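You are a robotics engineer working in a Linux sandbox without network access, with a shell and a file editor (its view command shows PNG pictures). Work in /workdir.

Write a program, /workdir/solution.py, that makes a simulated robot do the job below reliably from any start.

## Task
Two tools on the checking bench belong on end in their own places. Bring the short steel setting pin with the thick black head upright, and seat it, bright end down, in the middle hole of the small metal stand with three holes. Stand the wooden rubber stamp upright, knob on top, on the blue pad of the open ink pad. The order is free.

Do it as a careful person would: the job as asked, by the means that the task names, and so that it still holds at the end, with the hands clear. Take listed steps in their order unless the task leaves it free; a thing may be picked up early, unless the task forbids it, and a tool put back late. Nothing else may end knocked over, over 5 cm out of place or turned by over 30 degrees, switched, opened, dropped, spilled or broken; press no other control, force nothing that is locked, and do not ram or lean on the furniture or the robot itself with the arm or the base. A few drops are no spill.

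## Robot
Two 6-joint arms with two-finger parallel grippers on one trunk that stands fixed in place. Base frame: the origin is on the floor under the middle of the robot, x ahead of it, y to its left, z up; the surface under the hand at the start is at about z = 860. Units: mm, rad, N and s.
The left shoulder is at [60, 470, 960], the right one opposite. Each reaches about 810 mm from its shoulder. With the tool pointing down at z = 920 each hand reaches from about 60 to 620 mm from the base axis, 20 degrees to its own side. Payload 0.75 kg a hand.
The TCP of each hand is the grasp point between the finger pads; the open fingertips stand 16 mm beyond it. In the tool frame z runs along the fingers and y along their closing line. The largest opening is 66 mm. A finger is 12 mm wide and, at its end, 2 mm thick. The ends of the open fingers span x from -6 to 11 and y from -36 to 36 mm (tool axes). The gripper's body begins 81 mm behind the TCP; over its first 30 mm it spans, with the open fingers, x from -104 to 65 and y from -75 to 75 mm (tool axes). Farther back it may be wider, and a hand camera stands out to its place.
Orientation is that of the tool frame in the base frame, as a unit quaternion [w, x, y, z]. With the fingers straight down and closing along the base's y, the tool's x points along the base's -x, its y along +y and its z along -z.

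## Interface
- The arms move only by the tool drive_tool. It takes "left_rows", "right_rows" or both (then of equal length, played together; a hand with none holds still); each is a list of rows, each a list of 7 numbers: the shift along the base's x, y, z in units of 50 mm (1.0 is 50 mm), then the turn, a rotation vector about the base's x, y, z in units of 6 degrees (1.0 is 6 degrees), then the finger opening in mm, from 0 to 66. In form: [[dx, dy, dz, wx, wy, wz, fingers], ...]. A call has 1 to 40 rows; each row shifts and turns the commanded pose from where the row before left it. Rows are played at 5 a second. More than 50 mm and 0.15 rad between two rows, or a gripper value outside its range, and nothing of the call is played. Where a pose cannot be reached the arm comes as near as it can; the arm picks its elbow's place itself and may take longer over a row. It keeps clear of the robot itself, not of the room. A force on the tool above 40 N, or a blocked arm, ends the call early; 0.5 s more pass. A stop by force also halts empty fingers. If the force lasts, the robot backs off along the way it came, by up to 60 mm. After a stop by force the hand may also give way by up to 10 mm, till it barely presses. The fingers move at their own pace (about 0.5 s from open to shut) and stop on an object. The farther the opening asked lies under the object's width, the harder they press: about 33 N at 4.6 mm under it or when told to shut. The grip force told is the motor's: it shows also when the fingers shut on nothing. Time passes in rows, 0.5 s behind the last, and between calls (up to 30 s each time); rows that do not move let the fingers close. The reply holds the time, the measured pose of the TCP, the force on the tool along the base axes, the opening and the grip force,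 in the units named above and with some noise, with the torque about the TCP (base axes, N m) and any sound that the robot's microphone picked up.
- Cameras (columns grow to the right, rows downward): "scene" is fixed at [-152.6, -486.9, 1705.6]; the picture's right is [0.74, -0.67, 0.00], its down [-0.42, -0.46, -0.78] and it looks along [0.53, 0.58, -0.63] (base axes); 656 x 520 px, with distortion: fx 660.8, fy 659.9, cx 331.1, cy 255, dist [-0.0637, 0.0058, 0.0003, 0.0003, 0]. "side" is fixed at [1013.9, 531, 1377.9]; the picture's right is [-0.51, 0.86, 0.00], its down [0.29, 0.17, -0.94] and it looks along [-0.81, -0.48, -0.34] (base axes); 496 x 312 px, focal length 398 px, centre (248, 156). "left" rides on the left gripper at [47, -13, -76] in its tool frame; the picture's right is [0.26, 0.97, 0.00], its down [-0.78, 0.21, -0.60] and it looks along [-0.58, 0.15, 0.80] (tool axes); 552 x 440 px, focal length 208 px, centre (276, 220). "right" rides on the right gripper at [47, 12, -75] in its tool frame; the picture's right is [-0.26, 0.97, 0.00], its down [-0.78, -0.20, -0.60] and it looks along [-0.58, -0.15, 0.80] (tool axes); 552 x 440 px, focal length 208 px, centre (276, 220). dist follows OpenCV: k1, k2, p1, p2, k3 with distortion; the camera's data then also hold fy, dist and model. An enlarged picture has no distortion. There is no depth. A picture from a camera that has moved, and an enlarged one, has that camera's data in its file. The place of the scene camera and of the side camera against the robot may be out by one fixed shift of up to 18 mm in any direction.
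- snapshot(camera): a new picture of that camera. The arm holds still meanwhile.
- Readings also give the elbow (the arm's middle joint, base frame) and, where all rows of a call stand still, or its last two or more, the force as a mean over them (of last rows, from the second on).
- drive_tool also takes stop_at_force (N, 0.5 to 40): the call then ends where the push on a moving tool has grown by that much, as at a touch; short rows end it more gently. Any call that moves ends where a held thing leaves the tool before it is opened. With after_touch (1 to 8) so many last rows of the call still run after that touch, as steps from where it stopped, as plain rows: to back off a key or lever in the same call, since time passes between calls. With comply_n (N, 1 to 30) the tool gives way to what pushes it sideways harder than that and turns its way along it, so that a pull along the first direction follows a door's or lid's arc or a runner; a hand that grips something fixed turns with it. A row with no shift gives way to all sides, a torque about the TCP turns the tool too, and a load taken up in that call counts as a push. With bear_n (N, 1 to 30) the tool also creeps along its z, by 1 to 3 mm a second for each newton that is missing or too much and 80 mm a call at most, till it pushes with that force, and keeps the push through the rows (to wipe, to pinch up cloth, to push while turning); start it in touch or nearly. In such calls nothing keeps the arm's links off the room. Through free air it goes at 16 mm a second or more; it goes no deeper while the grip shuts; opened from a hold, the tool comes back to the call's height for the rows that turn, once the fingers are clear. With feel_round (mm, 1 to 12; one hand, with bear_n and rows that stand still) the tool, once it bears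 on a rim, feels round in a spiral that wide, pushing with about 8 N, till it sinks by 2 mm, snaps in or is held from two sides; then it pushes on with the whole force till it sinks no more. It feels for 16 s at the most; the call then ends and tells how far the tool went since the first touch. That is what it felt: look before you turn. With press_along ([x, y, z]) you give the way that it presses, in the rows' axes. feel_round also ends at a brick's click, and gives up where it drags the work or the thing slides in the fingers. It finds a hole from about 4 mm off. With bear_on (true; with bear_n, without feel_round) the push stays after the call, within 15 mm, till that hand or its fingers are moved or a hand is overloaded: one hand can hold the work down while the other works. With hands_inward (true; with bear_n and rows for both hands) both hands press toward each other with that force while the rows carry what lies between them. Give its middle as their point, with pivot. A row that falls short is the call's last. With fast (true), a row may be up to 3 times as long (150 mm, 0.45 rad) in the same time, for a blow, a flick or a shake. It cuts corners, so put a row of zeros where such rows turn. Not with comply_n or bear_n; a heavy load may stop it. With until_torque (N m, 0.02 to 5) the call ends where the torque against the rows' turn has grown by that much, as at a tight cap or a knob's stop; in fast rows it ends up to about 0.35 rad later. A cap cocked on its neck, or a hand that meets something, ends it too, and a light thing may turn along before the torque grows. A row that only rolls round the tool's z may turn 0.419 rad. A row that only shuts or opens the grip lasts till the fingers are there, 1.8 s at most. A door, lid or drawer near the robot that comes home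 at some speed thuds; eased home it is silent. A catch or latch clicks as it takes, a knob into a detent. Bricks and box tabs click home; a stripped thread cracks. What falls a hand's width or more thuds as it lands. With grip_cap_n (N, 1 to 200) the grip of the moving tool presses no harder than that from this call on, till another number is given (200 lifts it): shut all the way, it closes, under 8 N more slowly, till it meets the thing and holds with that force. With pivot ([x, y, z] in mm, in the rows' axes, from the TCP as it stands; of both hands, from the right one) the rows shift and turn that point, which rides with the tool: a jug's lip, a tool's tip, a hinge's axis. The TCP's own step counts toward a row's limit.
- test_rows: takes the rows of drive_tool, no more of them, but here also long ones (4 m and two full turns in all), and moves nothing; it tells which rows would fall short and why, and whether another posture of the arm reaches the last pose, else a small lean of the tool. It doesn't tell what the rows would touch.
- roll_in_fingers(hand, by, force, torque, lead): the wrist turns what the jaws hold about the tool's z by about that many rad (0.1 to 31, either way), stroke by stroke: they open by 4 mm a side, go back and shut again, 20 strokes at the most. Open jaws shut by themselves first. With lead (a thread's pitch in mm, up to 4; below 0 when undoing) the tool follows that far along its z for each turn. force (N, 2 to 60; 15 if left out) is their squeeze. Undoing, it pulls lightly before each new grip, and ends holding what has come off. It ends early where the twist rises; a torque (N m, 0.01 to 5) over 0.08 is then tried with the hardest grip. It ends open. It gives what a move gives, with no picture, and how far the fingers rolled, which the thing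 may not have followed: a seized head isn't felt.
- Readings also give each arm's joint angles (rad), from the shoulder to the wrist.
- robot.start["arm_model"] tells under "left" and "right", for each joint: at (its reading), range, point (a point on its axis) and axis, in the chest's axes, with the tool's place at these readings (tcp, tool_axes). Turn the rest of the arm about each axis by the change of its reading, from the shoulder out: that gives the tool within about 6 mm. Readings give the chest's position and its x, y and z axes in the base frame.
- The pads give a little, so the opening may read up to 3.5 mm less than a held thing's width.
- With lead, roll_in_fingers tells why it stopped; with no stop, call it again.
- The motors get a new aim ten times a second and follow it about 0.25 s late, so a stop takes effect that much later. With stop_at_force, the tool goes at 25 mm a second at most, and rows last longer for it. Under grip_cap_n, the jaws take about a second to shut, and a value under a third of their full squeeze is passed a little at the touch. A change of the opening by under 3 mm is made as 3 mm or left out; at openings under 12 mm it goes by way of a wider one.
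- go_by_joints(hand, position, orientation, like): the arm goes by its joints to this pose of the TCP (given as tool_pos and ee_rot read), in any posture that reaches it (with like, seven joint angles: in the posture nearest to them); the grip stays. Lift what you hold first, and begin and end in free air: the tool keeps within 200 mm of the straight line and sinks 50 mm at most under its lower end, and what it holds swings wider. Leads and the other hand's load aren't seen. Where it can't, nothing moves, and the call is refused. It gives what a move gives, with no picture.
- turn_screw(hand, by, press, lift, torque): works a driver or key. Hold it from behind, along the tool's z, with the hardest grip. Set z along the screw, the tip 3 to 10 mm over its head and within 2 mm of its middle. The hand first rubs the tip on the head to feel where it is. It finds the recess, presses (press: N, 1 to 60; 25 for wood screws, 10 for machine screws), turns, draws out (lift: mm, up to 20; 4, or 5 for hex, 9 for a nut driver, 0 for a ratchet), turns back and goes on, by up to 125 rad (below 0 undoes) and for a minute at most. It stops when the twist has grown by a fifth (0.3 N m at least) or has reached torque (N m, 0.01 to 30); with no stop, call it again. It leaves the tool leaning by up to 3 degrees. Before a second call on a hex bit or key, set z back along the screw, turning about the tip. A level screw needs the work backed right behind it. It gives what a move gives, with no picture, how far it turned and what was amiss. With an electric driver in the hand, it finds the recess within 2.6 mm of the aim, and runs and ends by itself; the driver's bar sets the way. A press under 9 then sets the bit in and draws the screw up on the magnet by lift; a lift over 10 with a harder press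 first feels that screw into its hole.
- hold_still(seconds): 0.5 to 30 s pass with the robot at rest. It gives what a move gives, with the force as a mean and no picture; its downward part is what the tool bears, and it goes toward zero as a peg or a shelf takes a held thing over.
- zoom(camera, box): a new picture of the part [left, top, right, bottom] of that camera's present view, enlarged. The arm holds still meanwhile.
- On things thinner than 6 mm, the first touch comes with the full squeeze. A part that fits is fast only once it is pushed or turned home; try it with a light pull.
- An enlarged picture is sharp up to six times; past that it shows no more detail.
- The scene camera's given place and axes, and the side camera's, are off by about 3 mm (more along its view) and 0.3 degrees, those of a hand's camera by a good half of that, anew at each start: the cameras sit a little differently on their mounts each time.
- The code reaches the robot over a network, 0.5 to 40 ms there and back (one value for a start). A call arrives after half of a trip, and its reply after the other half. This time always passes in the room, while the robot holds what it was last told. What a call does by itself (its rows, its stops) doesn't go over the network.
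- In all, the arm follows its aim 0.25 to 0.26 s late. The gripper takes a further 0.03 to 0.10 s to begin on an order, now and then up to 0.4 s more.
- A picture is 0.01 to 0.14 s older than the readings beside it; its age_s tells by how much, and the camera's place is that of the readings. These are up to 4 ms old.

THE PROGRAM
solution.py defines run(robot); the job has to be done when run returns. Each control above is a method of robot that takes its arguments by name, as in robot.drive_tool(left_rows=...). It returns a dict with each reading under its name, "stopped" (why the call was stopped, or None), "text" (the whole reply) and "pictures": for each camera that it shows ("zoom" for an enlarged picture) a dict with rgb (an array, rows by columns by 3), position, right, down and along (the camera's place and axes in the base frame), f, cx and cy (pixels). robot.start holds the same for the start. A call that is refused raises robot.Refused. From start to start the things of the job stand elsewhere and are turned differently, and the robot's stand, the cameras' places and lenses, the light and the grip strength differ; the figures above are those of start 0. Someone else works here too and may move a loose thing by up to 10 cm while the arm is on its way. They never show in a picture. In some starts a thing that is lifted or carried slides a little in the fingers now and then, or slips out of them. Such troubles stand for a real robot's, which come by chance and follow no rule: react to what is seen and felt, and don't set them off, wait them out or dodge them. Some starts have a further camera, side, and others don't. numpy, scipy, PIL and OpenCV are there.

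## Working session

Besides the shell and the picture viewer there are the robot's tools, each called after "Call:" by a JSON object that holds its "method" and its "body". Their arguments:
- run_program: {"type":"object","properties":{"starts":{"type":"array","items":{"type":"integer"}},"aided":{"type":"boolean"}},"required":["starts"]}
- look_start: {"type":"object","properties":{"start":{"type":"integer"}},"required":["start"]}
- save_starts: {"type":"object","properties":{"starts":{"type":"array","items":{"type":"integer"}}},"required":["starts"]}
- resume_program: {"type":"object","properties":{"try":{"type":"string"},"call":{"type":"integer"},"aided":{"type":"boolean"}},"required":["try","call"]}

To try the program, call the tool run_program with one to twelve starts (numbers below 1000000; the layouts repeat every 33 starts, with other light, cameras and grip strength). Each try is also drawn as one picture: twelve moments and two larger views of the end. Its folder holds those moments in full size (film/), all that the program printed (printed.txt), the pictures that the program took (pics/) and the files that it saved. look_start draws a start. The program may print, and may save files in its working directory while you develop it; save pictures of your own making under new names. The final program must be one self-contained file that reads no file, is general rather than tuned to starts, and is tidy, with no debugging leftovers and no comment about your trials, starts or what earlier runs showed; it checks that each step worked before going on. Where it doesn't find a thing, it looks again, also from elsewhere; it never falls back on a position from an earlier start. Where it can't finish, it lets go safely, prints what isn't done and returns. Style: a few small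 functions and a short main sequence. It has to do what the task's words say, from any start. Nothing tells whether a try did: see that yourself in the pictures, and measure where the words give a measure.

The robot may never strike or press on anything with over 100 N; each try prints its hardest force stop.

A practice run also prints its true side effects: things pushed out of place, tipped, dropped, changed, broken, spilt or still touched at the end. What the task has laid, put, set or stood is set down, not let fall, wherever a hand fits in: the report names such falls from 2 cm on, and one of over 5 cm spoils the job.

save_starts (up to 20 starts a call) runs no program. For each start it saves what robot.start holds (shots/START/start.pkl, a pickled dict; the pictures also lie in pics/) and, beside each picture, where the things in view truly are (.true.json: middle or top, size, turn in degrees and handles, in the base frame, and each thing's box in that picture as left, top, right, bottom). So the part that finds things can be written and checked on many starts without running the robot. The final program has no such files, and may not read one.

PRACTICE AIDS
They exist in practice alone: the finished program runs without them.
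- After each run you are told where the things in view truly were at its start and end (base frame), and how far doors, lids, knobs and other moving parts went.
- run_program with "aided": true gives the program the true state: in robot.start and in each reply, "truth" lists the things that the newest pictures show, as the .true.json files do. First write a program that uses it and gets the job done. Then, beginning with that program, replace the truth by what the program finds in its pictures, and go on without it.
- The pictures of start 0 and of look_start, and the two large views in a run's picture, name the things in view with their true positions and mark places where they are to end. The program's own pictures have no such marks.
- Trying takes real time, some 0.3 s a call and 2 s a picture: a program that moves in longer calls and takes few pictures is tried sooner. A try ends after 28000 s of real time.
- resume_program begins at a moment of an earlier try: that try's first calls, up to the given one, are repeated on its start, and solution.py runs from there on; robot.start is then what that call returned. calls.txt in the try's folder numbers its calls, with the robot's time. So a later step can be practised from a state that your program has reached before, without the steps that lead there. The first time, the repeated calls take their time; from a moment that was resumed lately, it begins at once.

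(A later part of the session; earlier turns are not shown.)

View /workdir/runs/040_start143/film.png

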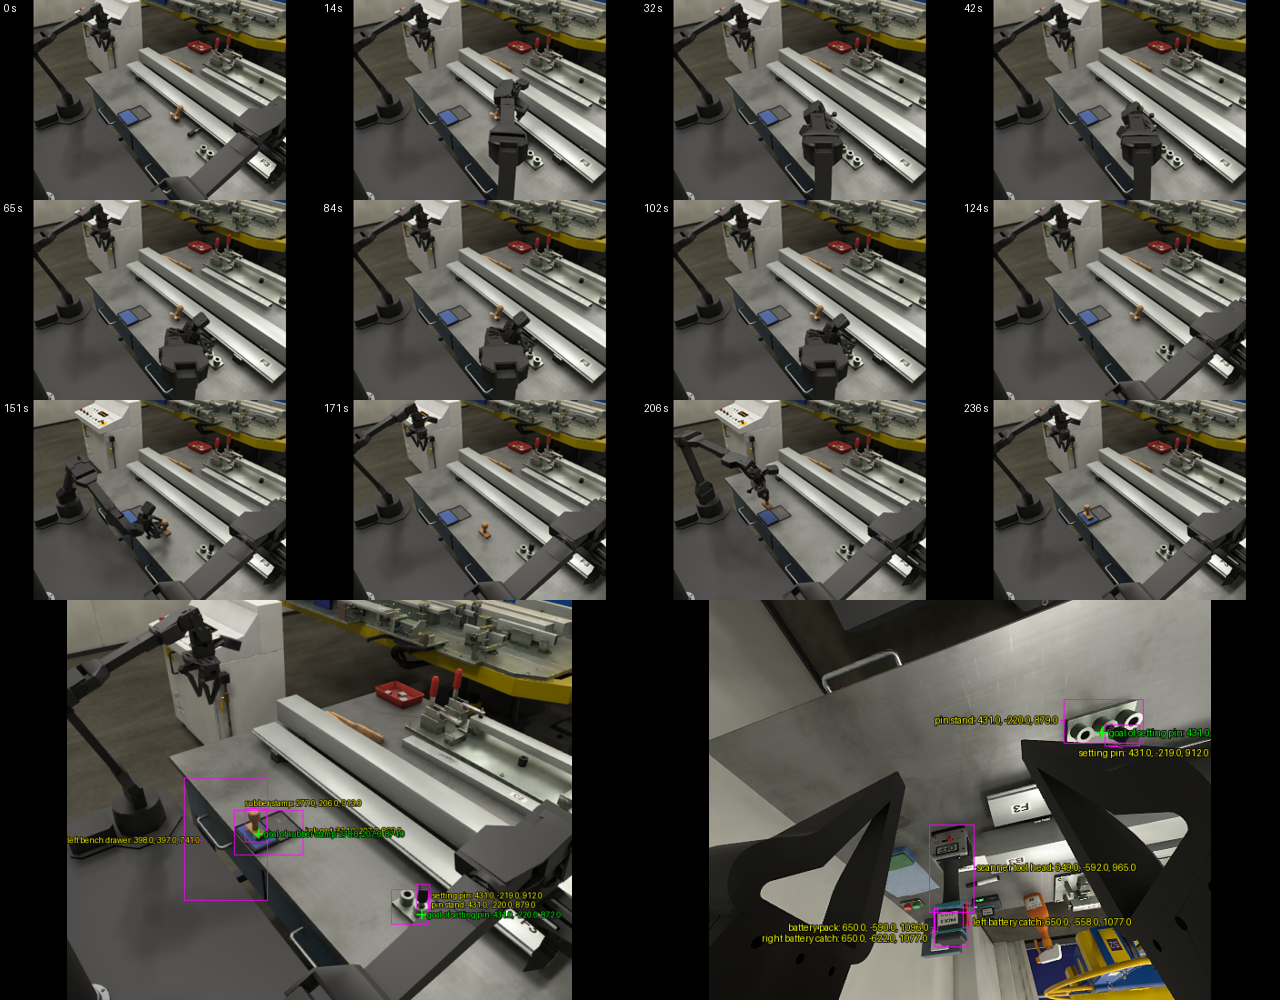

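Call:
{"method": "run_program", "body": {"starts": [146,147,148,149,150,151,152,154,155,157,158,159]}}

```text
start 146: the program ran to its end; ended at 184 s after 126 calls; force stops 0; side effects: none; picture: runs/041_start146/film.png
truly, at the start (base frame, mm): setting pin middle [484.0, -69.0, 871.0], turned -89.0 degrees; middle pin stand hole top [430.0, -220.0, 872.0], turned -90.0 degrees; rubber stamp middle [492.0, 70.0, 897.0], turned -90.0 degrees; ink pad top [453.0, 347.0, 874.0], turned 129.0 degrees; ink pad middle [425.0, 324.0, 868.0], turned 129.0 degrees; left battery catch middle [650.0, -558.0, 1077.0], turned to 0.0 degrees (shut 0.0, open 50.0); battery pack middle [650.0, -590.0, 1096.0], turned -90.0 degrees; right battery catch middle [650.0, -622.0, 1077.0], turned to 0.0 degrees (shut 0.0, open 50.0); pin stand middle [430.0, -220.0, 879.0], turned -90.0 degrees; scanner tool head middle [649.0, -592.0, 965.0], turned -90.0 degrees; left bench drawer middle [398.0, 397.0, 741.0], slid to 0.0 (shut 0.0, open 360.0)
truly, at the end (base frame, mm): setting pin middle [432.0, -218.0, 912.0], turned 66.0 degrees; middle pin stand hole top [431.0, -219.0, 872.0], turned -90.0 degrees; rubber stamp middle [456.0, 345.0, 913.0], turned -50.0 degrees; ink pad top [453.0, 347.0, 874.0], turned 129.0 degrees; ink pad middle [425.0, 324.0, 868.0], turned 129.0 degrees; left battery catch middle [650.0, -558.0, 1077.0], turned to 0.0 degrees (shut 0.0, open 50.0); battery pack middle [650.0, -590.0, 1096.0], turned -90.0 degrees; right battery catch middle [650.0, -622.0, 1077.0], turned to 0.0 degrees (shut 0.0, open 50.0); pin stand middle [431.0, -219.0, 879.0], turned -90.0 degrees; left bench drawer middle [398.0, 397.0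, 741.0], slid to 0.0 (shut 0.0, open 360.0); scanner tool head middle [649.0, -592.0, 965.0], turned -90.0 degrees
truly, parts that move: left battery catch turns from 0 (shut) to 50 (open) degrees: 0 at the start, 0 to 0 on the way, 0 at the end; right battery catch turns from 0 (shut) to 50 (open) degrees: 0 at the start, 0 to 0 on the way, 0 at the end; left bench drawer slides from 0 (shut) to 360 (open) mm: 0 at the start, 0 to 0 on the way, 0 at the end; middle bench drawer slides from 0 (shut) to 360 (open) mm: 0 at the start, 0 to 0 on the way, 0 at the end; scanner switch slides from 0 (shut) to 16 (open) mm: 0 at the start, 0 to 0 on the way, 0 at the end

start 147: the program ran to its end; ended at 184 s after 126 calls; force stops 0; side effects: none; picture: runs/041_start147/film.png
truly, at the start (base frame, mm): setting pin middle [484.0, -119.0, 871.0], turned -89.0 degrees; middle pin stand hole top [430.0, -270.0, 872.0], turned -90.0 degrees; rubber stamp middle [492.0, 20.0, 897.0], turned -90.0 degrees; ink pad top [490.0, 211.0, 874.0], turned 110.0 degrees; pin stand middle [430.0, -270.0, 879.0], turned -90.0 degrees; left battery catch middle [650.0, -608.0, 1077.0], turned to 0.0 degrees (shut 0.0, open 50.0); battery pack middle [650.0, -640.0, 1096.0], turned -90.0 degrees; right battery catch middle [650.0, -672.0, 1077.0], turned to 0.0 degrees (shut 0.0, open 50.0); ink pad middle [456.0, 199.0, 868.0], turned 110.0 degrees; left bench drawer middle [398.0, 347.0, 741.0], slid to 0.0 (shut 0.0, open 360.0); scanner tool head middle [649.0, -642.0, 965.0], turned -90.0 degrees
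truly, at the end (base frame, mm): setting pin middle [432.0, -269.0, 912.0], turned 66.0 degrees; middle pin stand hole top [431.0, -269.0, 872.0], turned -90.0 degrees; rubber stamp middle [487.0, 219.0, 913.0], turned -91.0 degrees; ink pad top [490.0, 211.0, 874.0], turned 110.0 degrees; pin stand middle [431.0, -269.0, 879.0], turned -90.0 degrees; left battery catch middle [650.0, -608.0, 1077.0], turned to 0.0 degrees (shut 0.0, open 50.0); battery pack middle [650.0, -640.0, 1096.0], turned -90.0 degrees; right battery catch middle [650.0, -672.0, 1077.0], turned to 0.0 degrees (shut 0.0, open 50.0); ink pad middle [456.0, 199.0, 868.0], turned 110.0 degrees
truly, parts that move: left battery catch turns from 0 (shut) to 50 (open) degrees: 0 at the start, 0 to 0 on the way, 0 at the end; right battery catch turns from 0 (shut) to 50 (open) degrees: 0 at the start, 0 to 0 on the way, 0 at the end; left bench drawer slides from 0 (shut) to 360 (open) mm: 0 at the start, 0 to 0 on the way, 0 at the end; middle bench drawer slides from 0 (shut) to 360 (open) mm: 0 at the start, 0 to 0 on the way, 0 at the end; scanner switch slides from 0 (shut) to 16 (open) mm: 0 at the start, 0 to 0 on the way, 0 at the end

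start 148: the program ran to its end; ended at 206 s after 160 calls; force stops 0; side effects: none; picture: runs/041_start148/film.png
truly, at the start (base frame, mm): setting pin middle [534.0, -19.0, 871.0], turned -89.0 degrees; middle pin stand hole top [480.0, -170.0, 872.0], turned -90.0 degrees; rubber stamp middle [542.0, 120.0, 897.0], turned -90.0 degrees; ink pad top [395.0, 257.0, 874.0], turned -65.0 degrees; ink pad middle [428.0, 272.0, 868.0], turned -65.0 degrees; left battery catch middle [700.0, -508.0, 1077.0], turned to 0.0 degrees (shut 0.0, open 50.0); battery pack middle [700.0, -540.0, 1096.0], turned -90.0 degrees; right battery catch middle [700.0, -572.0, 1077.0], turned to 0.0 degrees (shut 0.0, open 50.0)
truly, at the end (base frame, mm): setting pin middle [481.0, -169.0, 912.0], turned 66.0 degrees; middle pin stand hole top [480.0, -170.0, 872.0], turned -90.0 degrees; rubber stamp middle [393.0, 258.0, 913.0], turned -66.0 degrees; ink pad top [395.0, 257.0, 874.0], turned -65.0 degrees; ink pad middle [428.0, 272.0, 868.0], turned -65.0 degrees; left battery catch middle [700.0, -508.0, 1077.0], turned to 0.0 degrees (shut 0.0, open 50.0); battery pack middle [700.0, -540.0, 1096.0], turned -90.0 degrees; right battery catch middle [700.0, -572.0, 1077.0], turned to 0.0 degrees (shut 0.0, open 50.0)
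truly, parts that move: left battery catch turns from 0 (shut) to 50 (open) degrees: 0 at the start, 0 to 0 on the way, 0 at the end; right battery catch turns from 0 (shut) to 50 (open) degrees: 0 at the start, 0 to 0 on the way, 0 at the end; left bench drawer slides from 0 (shut) to 360 (open) mm: 0 at the start, 0 to 0 on the way, 0 at the end; middle bench drawer slides from 0 (shut) to 360 (open) mm: 0 at the start, 0 to 0 on the way, 0 at the end; scanner switch slides from 0 (shut) to 16 (open) mm: 0 at the start, 0 to 0 on the way, 0 at the end

start 149: the program ran to its end; ended at 206 s after 138 calls; force stops 0; side effects: none; picture: runs/041_start149/film.png
truly, at the start (base frame, mm): setting pin middle [484.0, -119.0, 871.0], turned -89.0 degrees; middle pin stand hole top [430.0, -270.0, 872.0], turned -90.0 degrees; rubber stamp middle [492.0, 20.0, 897.0], turned -90.0 degrees; ink pad top [345.0, 232.0, 874.0], turned -136.0 degrees; pin stand middle [430.0, -270.0, 879.0], turned -90.0 degrees; left battery catch middle [650.0, -608.0, 1077.0], turned to 0.0 degrees (shut 0.0, open 50.0); ink pad middle [370.0, 206.0, 868.0], turned -136.0 degrees; battery pack middle [650.0, -640.0, 1096.0], turned -90.0 degrees; right battery catch middle [650.0, -672.0, 1077.0], turned to 0.0 degrees (shut 0.0, open 50.0); left bench drawer middle [398.0, 347.0, 741.0], slid to 0.0 (shut 0.0, open 360.0); scanner tool head middle [649.0, -642.0, 965.0], turned -90.0 degrees
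truly, at the end (base frame, mm): setting pin middle [432.0, -269.0, 912.0], turned 67.0 degrees; middle pin stand hole top [431.0, -270.0, 872.0], turned -90.0 degrees; rubber stamp middle [344.0, 228.0, 913.0], turned -137.0 degrees; ink pad top [345.0, 232.0, 874.0], turned -136.0 degrees; pin stand middle [431.0, -270.0, 879.0], turned -90.0 degrees; ink pad middle [370.0, 206.0, 868.0], turned -136.0 degrees; left battery catch middle [650.0, -608.0, 1077.0], turned to 0.0 degrees (shut 0.0, open 50.0); battery pack middle [650.0, -640.0, 1096.0], turned -90.0 degrees; right battery catch middle [650.0, -672.0, 1077.0], turned to 0.0 degrees (shut 0.0, open 50.0); left bench drawer middle [398.0, 347.0, 741.0], slid to 0.0 (shut 0.0, open 360.0)
truly, parts that move: left battery catch turns from 0 (shut) to 50 (open) degrees: 0 at the start, 0 to 0 on the way, 0 at the end; right battery catch turns from 0 (shut) to 50 (open) degrees: 0 at the start, 0 to 0 on the way, 0 at the end; left bench drawer slides from 0 (shut) to 360 (open) mm: 0 at the start, 0 to 0 on the way, 0 at the end; scanner switch slides from 0 (shut) to 16 (open) mm: 0 at the start, 0 to 0 on the way, 0 at the end; middle bench drawer slides from 0 (shut) to 360 (open) mm: 0 at the start, 0 to 0 on the way, 0 at the end

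start 150: the program ran to its end; ended at 182 s after 127 calls; force stops 0; side effects: none; picture: runs/041_start150/film.png
truly, at the start (base frame, mm): setting pin middle [484.0, -19.0, 871.0], turned -89.0 degrees; middle pin stand hole top [430.0, -170.0, 872.0], turned -90.0 degrees; rubber stamp middle [492.0, 120.0, 897.0], turned -90.0 degrees; ink pad top [343.0, 241.0, 874.0], turned 29.0 degrees; left battery catch middle [650.0, -508.0, 1077.0], turned to 0.0 degrees (shut 0.0, open 50.0); battery pack middle [650.0, -540.0, 1096.0], turned -90.0 degrees; ink pad middle [325.0, 273.0, 868.0], turned 29.0 degrees; right battery catch middle [650.0, -572.0, 1077.0], turned to 0.0 degrees (shut 0.0, open 50.0); scanner switch middle [614.0, -532.0, 905.0], slid to 0.0 (shut 0.0, open 16.0); scanner tool head middle [649.0, -542.0, 965.0], turned -90.0 degrees; left bench drawer middle [398.0, 447.0, 741.0], slid to 0.0 (shut 0.0, open 360.0); pin stand middle [430.0, -170.0, 879.0], turned -90.0 degrees; right bench drawer middle [398.0, -588.0, 741.0], slid to 0.0 (shut 0.0, open 360.0)
truly, at the end (base frame, mm): setting pin middle [431.0, -169.0, 912.0], turned 79.0 degrees; middle pin stand hole top [431.0, -169.0, 872.0], turned -90.0 degrees; rubber stamp middle [342.0, 238.0, 913.0], turned -150.0 degrees; ink pad top [343.0, 241.0, 874.0], turned 29.0 degrees; ink pad middle [325.0, 273.0, 868.0], turned 29.0 degrees; left battery catch middle [650.0, -508.0, 1077.0], turned to 0.0 degrees (shut 0.0, open 50.0); battery pack middle [650.0, -540.0, 1096.0], turned -90.0 degrees; right battery catch middle [650.0, -572.0, 1077.0], turned to 0.0 degrees (shut 0.0, open 50.0); scanner switch middle [614.0, -532.0, 905.0], slid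 to 0.0 (shut 0.0, open 16.0); scanner tool head middle [649.0, -542.0, 965.0], turned -90.0 degrees; pin stand middle [431.0, -169.0, 879.0], turned -90.0 degrees; right bench drawer middle [398.0, -588.0, 741.0], slid to 0.0 (shut 0.0, open 360.0)
truly, parts that move: left battery catch turns from 0 (shut) to 50 (open) degrees: 0 at the start, 0 to 0 on the way, 0 at the end; right battery catch turns from 0 (shut) to 50 (open) degrees: 0 at the start, 0 to 0 on the way, 0 at the end; scanner switch slides from 0 (shut) to 16 (open) mm: 0 at the start, 0 to 0 on the way, 0 at the end; left bench drawer slides from 0 (shut) to 360 (open) mm: 0 at the start, 0 to 0 on the way, 0 at the end; right bench drawer slides from 0 (shut) to 360 (open) mm: 0 at the start, 0 to 0 on the way, 0 at the end

start 151: the program ran to its end; ended at 338 s after 188 calls; force stops 0; side effects: none; picture: runs/041_start151/film.png
truly, at the start (base frame, mm): setting pin middle [484.0, -119.0, 871.0], turned -89.0 degrees; middle pin stand hole top [430.0, -270.0, 872.0], turned -90.0 degrees; rubber stamp middle [492.0, 20.0, 897.0], turned -90.0 degrees; ink pad top [467.0, 172.0, 874.0], turned 142.0 degrees; pin stand middle [430.0, -270.0, 879.0], turned -90.0 degrees; left bench drawer middle [398.0, 347.0, 741.0], slid to 0.0 (shut 0.0, open 360.0)
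truly, at the end (base frame, mm): setting pin middle [431.0, -268.0, 912.0], turned 66.0 degrees; middle pin stand hole top [430.0, -269.0, 872.0], turned -90.0 degrees; rubber stamp middle [459.0, 171.0, 913.0], turned -37.0 degrees; ink pad top [467.0, 172.0, 874.0], turned 142.0 degrees; pin stand middle [430.0, -269.0, 879.0], turned -90.0 degrees; left battery catch middle [650.0, -608.0, 1077.0], turned to 0.0 degrees (shut 0.0, open 50.0); battery pack middle [650.0, -640.0, 1096.0], turned -90.0 degrees; right battery catch middle [650.0, -672.0, 1077.0], turned to 0.0 degrees (shut 0.0, open 50.0); scanner tool head middle [649.0, -642.0, 965.0], turned -90.0 degrees
truly, parts that move: left bench drawer slides from 0 (shut) to 360 (open) mm: 0 at the start, 0 to 0 on the way, 0 at the end; middle bench drawer slides from 0 (shut) to 360 (open) mm: 0 at the start, 0 to 0 on the way, 0 at the end; left battery catch turns from 0 (shut) to 50 (open) degrees: 0 at the start, 0 to 0 on the way, 0 at the end; scanner switch slides from 0 (shut) to 16 (open) mm: 0 at the start, 0 to 0 on the way, 0 at the end; right battery catch turns from 0 (shut) to 50 (open) degrees: 0 at the start, 0 to 0 on the way, 0 at the end
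the left arm stopped short: stopped in row 1 (left hand): the held thing left the tool; the commanded pose is now the measured one
the rubber stamp is no longer where it was

start 152: the program ran to its end; ended at 199 s after 129 calls; force stops 0; side effects: none; picture: runs/041_start152/film.png
truly, at the start (base frame, mm): setting pin middle [484.0, -69.0, 871.0], turned -89.0 degrees; middle pin stand hole top [430.0, -220.0, 872.0], turned -90.0 degrees; rubber stamp middle [492.0, 70.0, 897.0], turned -90.0 degrees; ink pad top [357.0, 184.0, 874.0], turned -2.0 degrees; left battery catch middle [650.0, -558.0, 1077.0], turned to 0.0 degrees (shut 0.0, open 50.0); battery pack middle [650.0, -590.0, 1096.0], turned -90.0 degrees; right battery catch middle [650.0, -622.0, 1077.0], turned to 0.0 degrees (shut 0.0, open 50.0); pin stand middle [430.0, -220.0, 879.0], turned -90.0 degrees; ink pad middle [358.0, 220.0, 868.0], turned -2.0 degrees; scanner tool head middle [649.0, -592.0, 965.0], turned -90.0 degrees; left bench drawer middle [398.0, 397.0, 741.0], slid to 0.0 (shut 0.0, open 360.0)
truly, at the end (base frame, mm): setting pin middle [432.0, -221.0, 912.0], turned 82.0 degrees; middle pin stand hole top [431.0, -220.0, 872.0], turned -90.0 degrees; rubber stamp middle [358.0, 181.0, 913.0], turned -1.0 degrees; ink pad top [357.0, 184.0, 874.0], turned -1.0 degrees; left battery catch middle [650.0, -558.0, 1077.0], turned to 0.0 degrees (shut 0.0, open 50.0); battery pack middle [650.0, -590.0, 1096.0], turned -90.0 degrees; right battery catch middle [650.0, -622.0, 1077.0], turned to 0.0 degrees (shut 0.0, open 50.0); ink pad middle [358.0, 220.0, 868.0], turned -1.0 degrees; pin stand middle [431.0, -220.0, 879.0], turned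 -90.0 degrees; scanner switch middle [614.0, -582.0, 905.0], slid to 0.0 (shut 0.0, open 16.0); scanner tool head middle [649.0, -592.0, 965.0], turned -90.0 degrees
truly, parts that move: left battery catch turns from 0 (shut) to 50 (open) degrees: 0 at the start, 0 to 0 on the way, 0 at the end; right battery catch turns from 0 (shut) to 50 (open) degrees: 0 at the start, 0 to 0 on the way, 0 at the end; left bench drawer slides from 0 (shut) to 360 (open) mm: 0 at the start, 0 to 0 on the way, 0 at the end; middle bench drawer slides from 0 (shut) to 360 (open) mm: 0 at the start, 0 to 0 on the way, 0 at the end; scanner switch slides from 0 (shut) to 16 (open) mm: 0 at the start, 0 to 0 on the way, 0 at the end

start 154: the program ran to its end; ended at 182 s after 122 calls; force stops 0; side effects: none; picture: runs/041_start154/film.png
truly, at the start (base frame, mm): setting pin middle [534.0, -19.0, 871.0], turned -89.0 degrees; middle pin stand hole top [480.0, -170.0, 872.0], turned -90.0 degrees; rubber stamp middle [542.0, 120.0, 897.0], turned -90.0 degrees; ink pad top [499.0, 388.0, 874.0], turned 118.0 degrees; ink pad middle [467.0, 371.0, 868.0], turned 118.0 degrees; left battery catch middle [700.0, -508.0, 1077.0], turned to 0.0 degrees (shut 0.0, open 50.0); battery pack middle [700.0, -540.0, 1096.0], turned -90.0 degrees; right battery catch middle [700.0, -572.0, 1077.0], turned to 0.0 degrees (shut 0.0, open 50.0); left bench drawer middle [448.0, 447.0, 741.0], slid to 0.0 (shut 0.0, open 360.0)
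truly, at the end (base frame, mm): setting pin middle [482.0, -169.0, 912.0], turned 68.0 degrees; middle pin stand hole top [481.0, -169.0, 872.0], turned -90.0 degrees; rubber stamp middle [500.0, 389.0, 913.0], turned 117.0 degrees; ink pad top [499.0, 388.0, 874.0], turned 118.0 degrees; ink pad middle [467.0, 371.0, 868.0], turned 118.0 degrees; left battery catch middle [700.0, -508.0, 1077.0], turned to 0.0 degrees (shut 0.0, open 50.0); battery pack middle [700.0, -540.0, 1096.0], turned -90.0 degrees; right battery catch middle [700.0, -572.0, 1077.0], turned to 0.0 degrees (shut 0.0, open 50.0)
truly, parts that move: left battery catch turns from 0 (shut) to 50 (open) degrees: 0 at the start, 0 to 0 on the way, 0 at the end; right battery catch turns from 0 (shut) to 50 (open) degrees: 0 at the start, 0 to 0 on the way, 0 at the end; left bench drawer slides from 0 (shut) to 360 (open) mm: 0 at the start, 0 to 0 on the way, 0 at the end; middle bench drawer slides from 0 (shut) to 360 (open) mm: 0 at the start, 0 to 0 on the way, 0 at the end; scanner switch slides from 0 (shut) to 16 (open) mm: 0 at the start, 0 to 0 on the way, 0 at the end

start 155: the program ran to its end; ended at 202 s after 123 calls; force stops 0; side effects: none; picture: runs/041_start155/film.png
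truly, at the start (base frame, mm): setting pin middle [484.0, -69.0, 871.0], turned -89.0 degrees; middle pin stand hole top [430.0, -220.0, 872.0], turned -90.0 degrees; rubber stamp middle [502.0, 54.0, 900.0], turned -104.0 degrees; ink pad top [421.0, 199.0, 874.0], turned -171.0 degrees; left battery catch middle [650.0, -558.0, 1077.0], turned to 0.0 degrees (shut 0.0, open 50.0); battery pack middle [650.0, -590.0, 1096.0], turned -90.0 degrees; right battery catch middle [650.0, -622.0, 1077.0], turned to 0.0 degrees (shut 0.0, open 50.0); pin stand middle [430.0, -220.0, 879.0], turned -90.0 degrees; scanner switch middle [614.0, -582.0, 905.0], slid to 0.0 (shut 0.0, open 16.0); ink pad middle [426.0, 163.0, 868.0], turned -171.0 degrees; scanner tool head middle [649.0, -592.0, 965.0], turned -90.0 degrees; left bench drawer middle [398.0, 397.0, 741.0], slid to 0.0 (shut 0.0, open 360.0)
truly, at the end (base frame, mm): setting pin middle [433.0, -219.0, 912.0], turned 81.0 degrees; middle pin stand hole top [432.0, -219.0, 872.0], turned -90.0 degrees; rubber stamp middle [419.0, 200.0, 913.0], turned 8.0 degrees; ink pad top [421.0, 199.0, 874.0], turned -171.0 degrees; left battery catch middle [650.0, -558.0, 1077.0], turned to 0.0 degrees (shut 0.0, open 50.0); battery pack middle [650.0, -590.0, 1096.0], turned -90.0 degrees; right battery catch middle [650.0, -622.0, 1077.0], turned to 0.0 degrees (shut 0.0, open 50.0); pin stand middle [432.0, -219.0, 879.0], turned -90.0 degrees; scanner switch middle [614.0, -582.0, 905.0], slid to 0.0 (shut 0.0, open 16.0); ink pad middle [426.0, 163.0, 868.0], turned -171.0 degrees; scanner tool head middle [649.0, -592.0, 965.0], turned -90.0 degrees
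truly, parts that move: left battery catch turns from 0 (shut) to 50 (open) degrees: 0 at the start, 0 to 0 on the way, 0 at the end; right battery catch turns from 0 (shut) to 50 (open) degrees: 0 at the start, 0 to 0 on the way, 0 at the end; scanner switch slides from 0 (shut) to 16 (open) mm: 0 at the start, 0 to 0 on the way, 0 at the end; left bench drawer slides from 0 (shut) to 360 (open) mm: 0 at the start, 0 to 0 on the way, 0 at the end; middle bench drawer slides from 0 (shut) to 360 (open) mm: 0 at the start, 0 to 0 on the way, 0 at the end

start 157: the program ran to its end; ended at 169 s after 122 calls; force stops 0; side effects: none; picture: runs/041_start157/film.png
truly, at the start (base frame, mm): setting pin middle [484.0, -69.0, 871.0], turned -89.0 degrees; middle pin stand hole top [430.0, -220.0, 872.0], turned -90.0 degrees; rubber stamp middle [492.0, 70.0, 897.0], turned -90.0 degrees; ink pad top [423.0, 366.0, 874.0], turned 100.0 degrees; ink pad middle [387.0, 359.0, 868.0], turned 100.0 degrees; left battery catch middle [650.0, -558.0, 1077.0], turned to 0.0 degrees (shut 0.0, open 50.0); battery pack middle [650.0, -590.0, 1096.0], turned -90.0 degrees; right battery catch middle [650.0, -622.0, 1077.0], turned to 0.0 degrees (shut 0.0, open 50.0); pin stand middle [430.0, -220.0, 879.0], turned -90.0 degrees; scanner switch middle [614.0, -582.0, 905.0], slid to 0.0 (shut 0.0, open 16.0); scanner tool head middle [649.0, -592.0, 965.0], turned -90.0 degrees; left bench drawer middle [398.0, 397.0, 741.0], slid to 0.0 (shut 0.0, open 360.0)
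truly, at the end (base frame, mm): setting pin middle [432.0, -217.0, 912.0], turned 78.0 degrees; middle pin stand hole top [432.0, -219.0, 872.0], turned -90.0 degrees; rubber stamp middle [423.0, 362.0, 913.0], turned -80.0 degrees; ink pad top [423.0, 365.0, 874.0], turned 100.0 degrees; ink pad middle [387.0, 359.0, 868.0], turned 100.0 degrees; left battery catch middle [650.0, -558.0, 1077.0], turned to 0.0 degrees (shut 0.0, open 50.0); battery pack middle [650.0, -590.0, 1096.0], turned -90.0 degrees; right battery catch middle [650.0, -622.0, 1077.0], turned to 0.0 degrees (shut 0.0, open 50.0); pin stand middle [432.0, -219.0, 879.0], turned -90.0 degrees; scanner switch middle [614.0, -582.0, 905.0], slid to 0.0 (shut 0.0, open 16.0); left bench drawer middle [398.0, 397.0, 741.0], slid to 0.0 (shut 0.0, open 360.0); scanner tool head middle [649.0, -592.0, 965.0], turned -90.0 degrees
truly, parts that move: left battery catch turns from 0 (shut) to 50 (open) degrees: 0 at the start, 0 to 0 on the way, 0 at the end; right battery catch turns from 0 (shut) to 50 (open) degrees: 0 at the start, 0 to 0 on the way, 0 at the end; scanner switch slides from 0 (shut) to 16 (open) mm: 0 at the start, 0 to 0 on the way, 0 at the end; left bench drawer slides from 0 (shut) to 360 (open) mm: 0 at the start, 0 to 0 on the way, 0 at the end; middle bench drawer slides from 0 (shut) to 360 (open) mm: 0 at the start, 0 to 0 on the way, 0 at the end

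start 158: the program ran to its end; ended at 187 s after 132 calls; force stops 0; side effects: none; picture: runs/041_start158/film.png
truly, at the start (base frame, mm): setting pin middle [534.0, -119.0, 871.0], turned -89.0 degrees; middle pin stand hole top [480.0, -270.0, 872.0], turned -90.0 degrees; rubber stamp middle [542.0, 20.0, 897.0], turned -90.0 degrees; ink pad top [458.0, 252.0, 874.0], turned -20.0 degrees; pin stand middle [480.0, -270.0, 879.0], turned -90.0 degrees; ink pad middle [471.0, 286.0, 868.0], turned -20.0 degrees; left battery catch middle [700.0, -608.0, 1077.0], turned to 0.0 degrees (shut 0.0, open 50.0); battery pack middle [700.0, -640.0, 1096.0], turned -90.0 degrees
truly, at the end (base frame, mm): setting pin middle [481.0, -270.0, 912.0], turned 64.0 degrees; middle pin stand hole top [480.0, -270.0, 872.0], turned -90.0 degrees; rubber stamp middle [461.0, 247.0, 913.0], turned -21.0 degrees; ink pad top [459.0, 252.0, 874.0], turned -20.0 degrees; ink pad middle [471.0, 286.0, 868.0], turned -20.0 degrees; pin stand middle [480.0, -270.0, 879.0], turned -90.0 degrees; left battery catch middle [700.0, -608.0, 1077.0], turned to 0.0 degrees (shut 0.0, open 50.0); battery pack middle [700.0, -640.0, 1096.0], turned -90.0 degrees
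truly, parts that move: left battery catch turns from 0 (shut) to 50 (open) degrees: 0 at the start, 0 to 0 on the way, 0 at the end; middle bench drawer slides from 0 (shut) to 360 (open) mm: 0 at the start, 0 to 0 on the way, 0 at the end; scanner switch slides from 0 (shut) to 16 (open) mm: 0 at the start, 0 to 0 on the way, 0 at the end; left bench drawer slides from 0 (shut) to 360 (open) mm: 0 at the start, 0 to 0 on the way, 0 at the end

start 159: the program ran to its end; ended at 170 s after 113 calls; force stops 0; side effects: none; picture: runs/041_start159/film.png
truly, at the start (base frame, mm): setting pin middle [534.0, -69.0, 871.0], turned -89.0 degrees; middle pin stand hole top [480.0, -220.0, 872.0], turned -90.0 degrees; rubber stamp middle [542.0, 70.0, 897.0], turned -90.0 degrees; ink pad top [425.0, 279.0, 874.0], turned -140.0 degrees; ink pad middle [448.0, 251.0, 868.0], turned -140.0 degrees; left battery catch middle [700.0, -558.0, 1077.0], turned to 0.0 degrees (shut 0.0, open 50.0); pin stand middle [480.0, -220.0, 879.0], turned -90.0 degrees; battery pack middle [700.0, -590.0, 1096.0], turned -90.0 degrees; right battery catch middle [700.0, -622.0, 1077.0], turned to 0.0 degrees (shut 0.0, open 50.0); left bench drawer middle [448.0, 397.0, 741.0], slid to 0.0 (shut 0.0, open 360.0)
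truly, at the end (base frame, mm): setting pin middle [482.0, -218.0, 912.0], turned 64.0 degrees; middle pin stand hole top [481.0, -219.0, 872.0], turned -90.0 degrees; rubber stamp middle [423.0, 280.0, 913.0], turned 40.0 degrees; ink pad top [425.0, 279.0, 874.0], turned -140.0 degrees; ink pad middle [448.0, 251.0, 868.0], turned -140.0 degrees; left battery catch middle [700.0, -558.0, 1077.0], turned to 0.0 degrees (shut 0.0, open 50.0); pin stand middle [481.0, -219.0, 879.0], turned -90.0 degrees; battery pack middle [700.0, -590.0, 1096.0], turned -90.0 degrees; right battery catch middle [700.0, -622.0, 1077.0], turned to 0.0 degrees (shut 0.0, open 50.0); left bench drawer middle [448.0, 397.0, 741.0], slid to 0.0 (shut 0.0, open 360.0)
truly, parts that move: left battery catch turns from 0 (shut) to 50 (open) degrees: 0 at the start, 0 to 0 on the way, 0 at the end; right battery catch turns from 0 (shut) to 50 (open) degrees: 0 at the start, 0 to 0 on the way, 0 at the end; left bench drawer slides from 0 (shut) to 360 (open) mm: 0 at the start, 0 to 0 on the way, 0 at the end; middle bench drawer slides from 0 (shut) to 360 (open) mm: 0 at the start, 0 to 0 on the way, 0 at the end; scanner switch slides from 0 (shut) to 16 (open) mm: 0 at the start, 0 to 0 on the way, 0 at the end
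the left arm stopped short: stopped in row 10 (left hand): the held thing left the tool; the commanded pose is now the measured one
```

View /workdir/runs/041_start151/film.png

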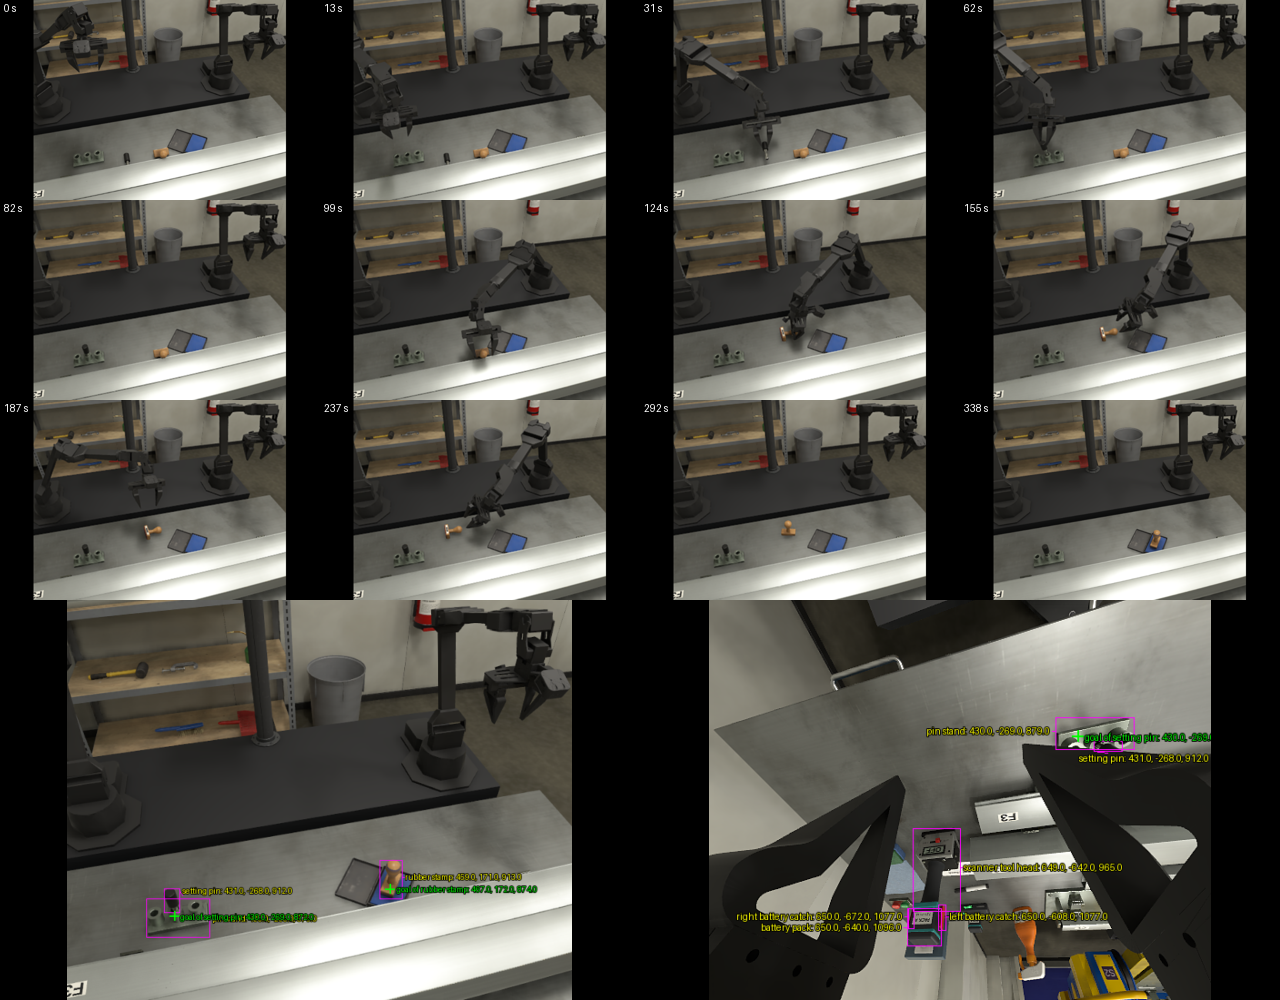

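View /workdir/runs/041_start159/film.png

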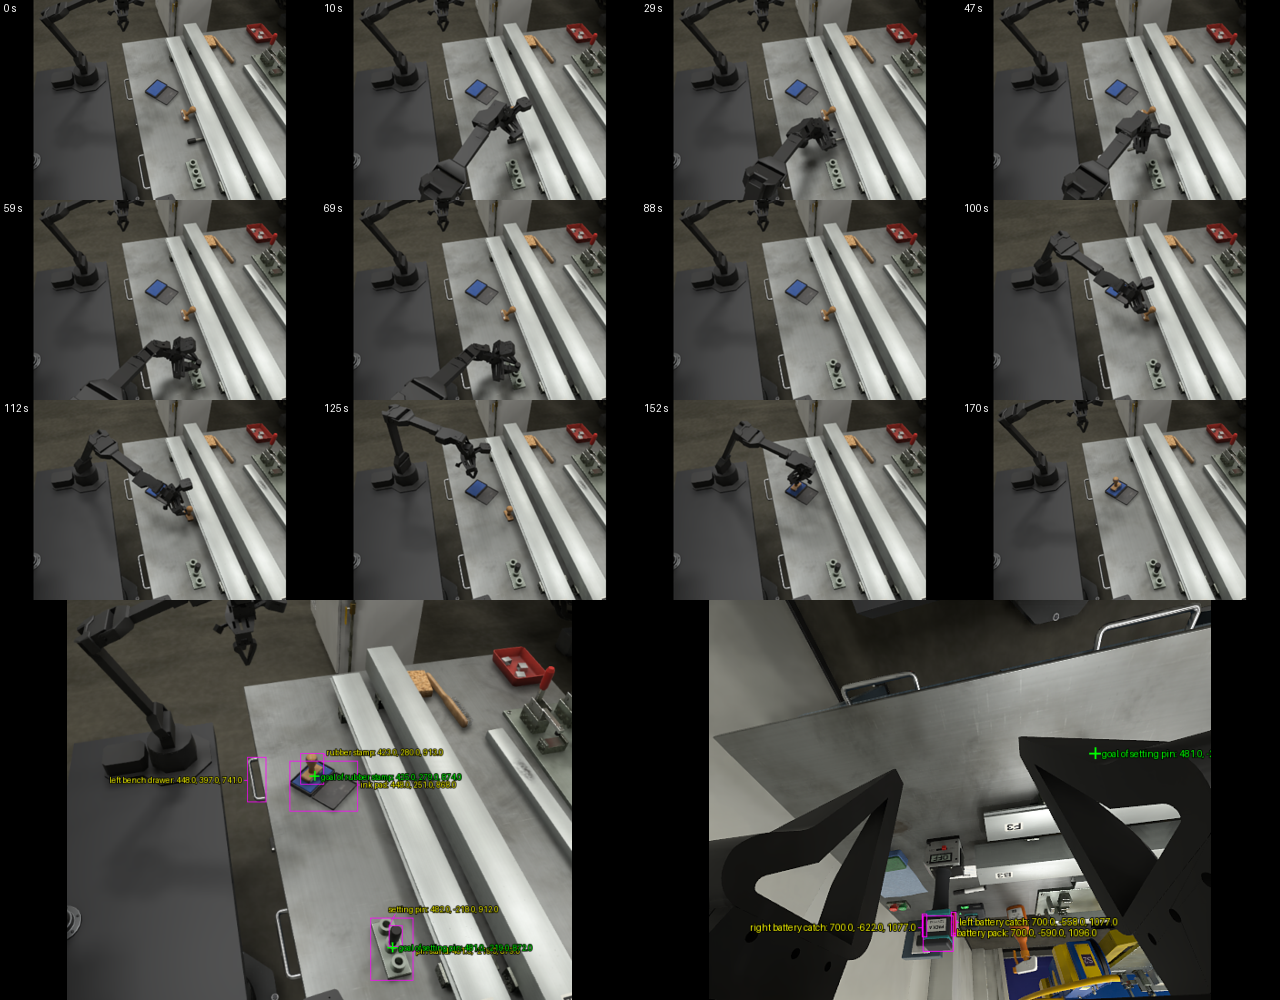

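Call:
{"method": "run_program", "body": {"starts": [133,137,139,153,156,163]}}

```text
start 133: the simulator could not run this start; take another

start 137: the simulator could not run this start; take another

start 139: the simulator could not run this start; take another

start 153: the simulator could not run this start; take another

start 156: the simulator could not run this start; take another

start 163: the simulator could not run this start; take another
```

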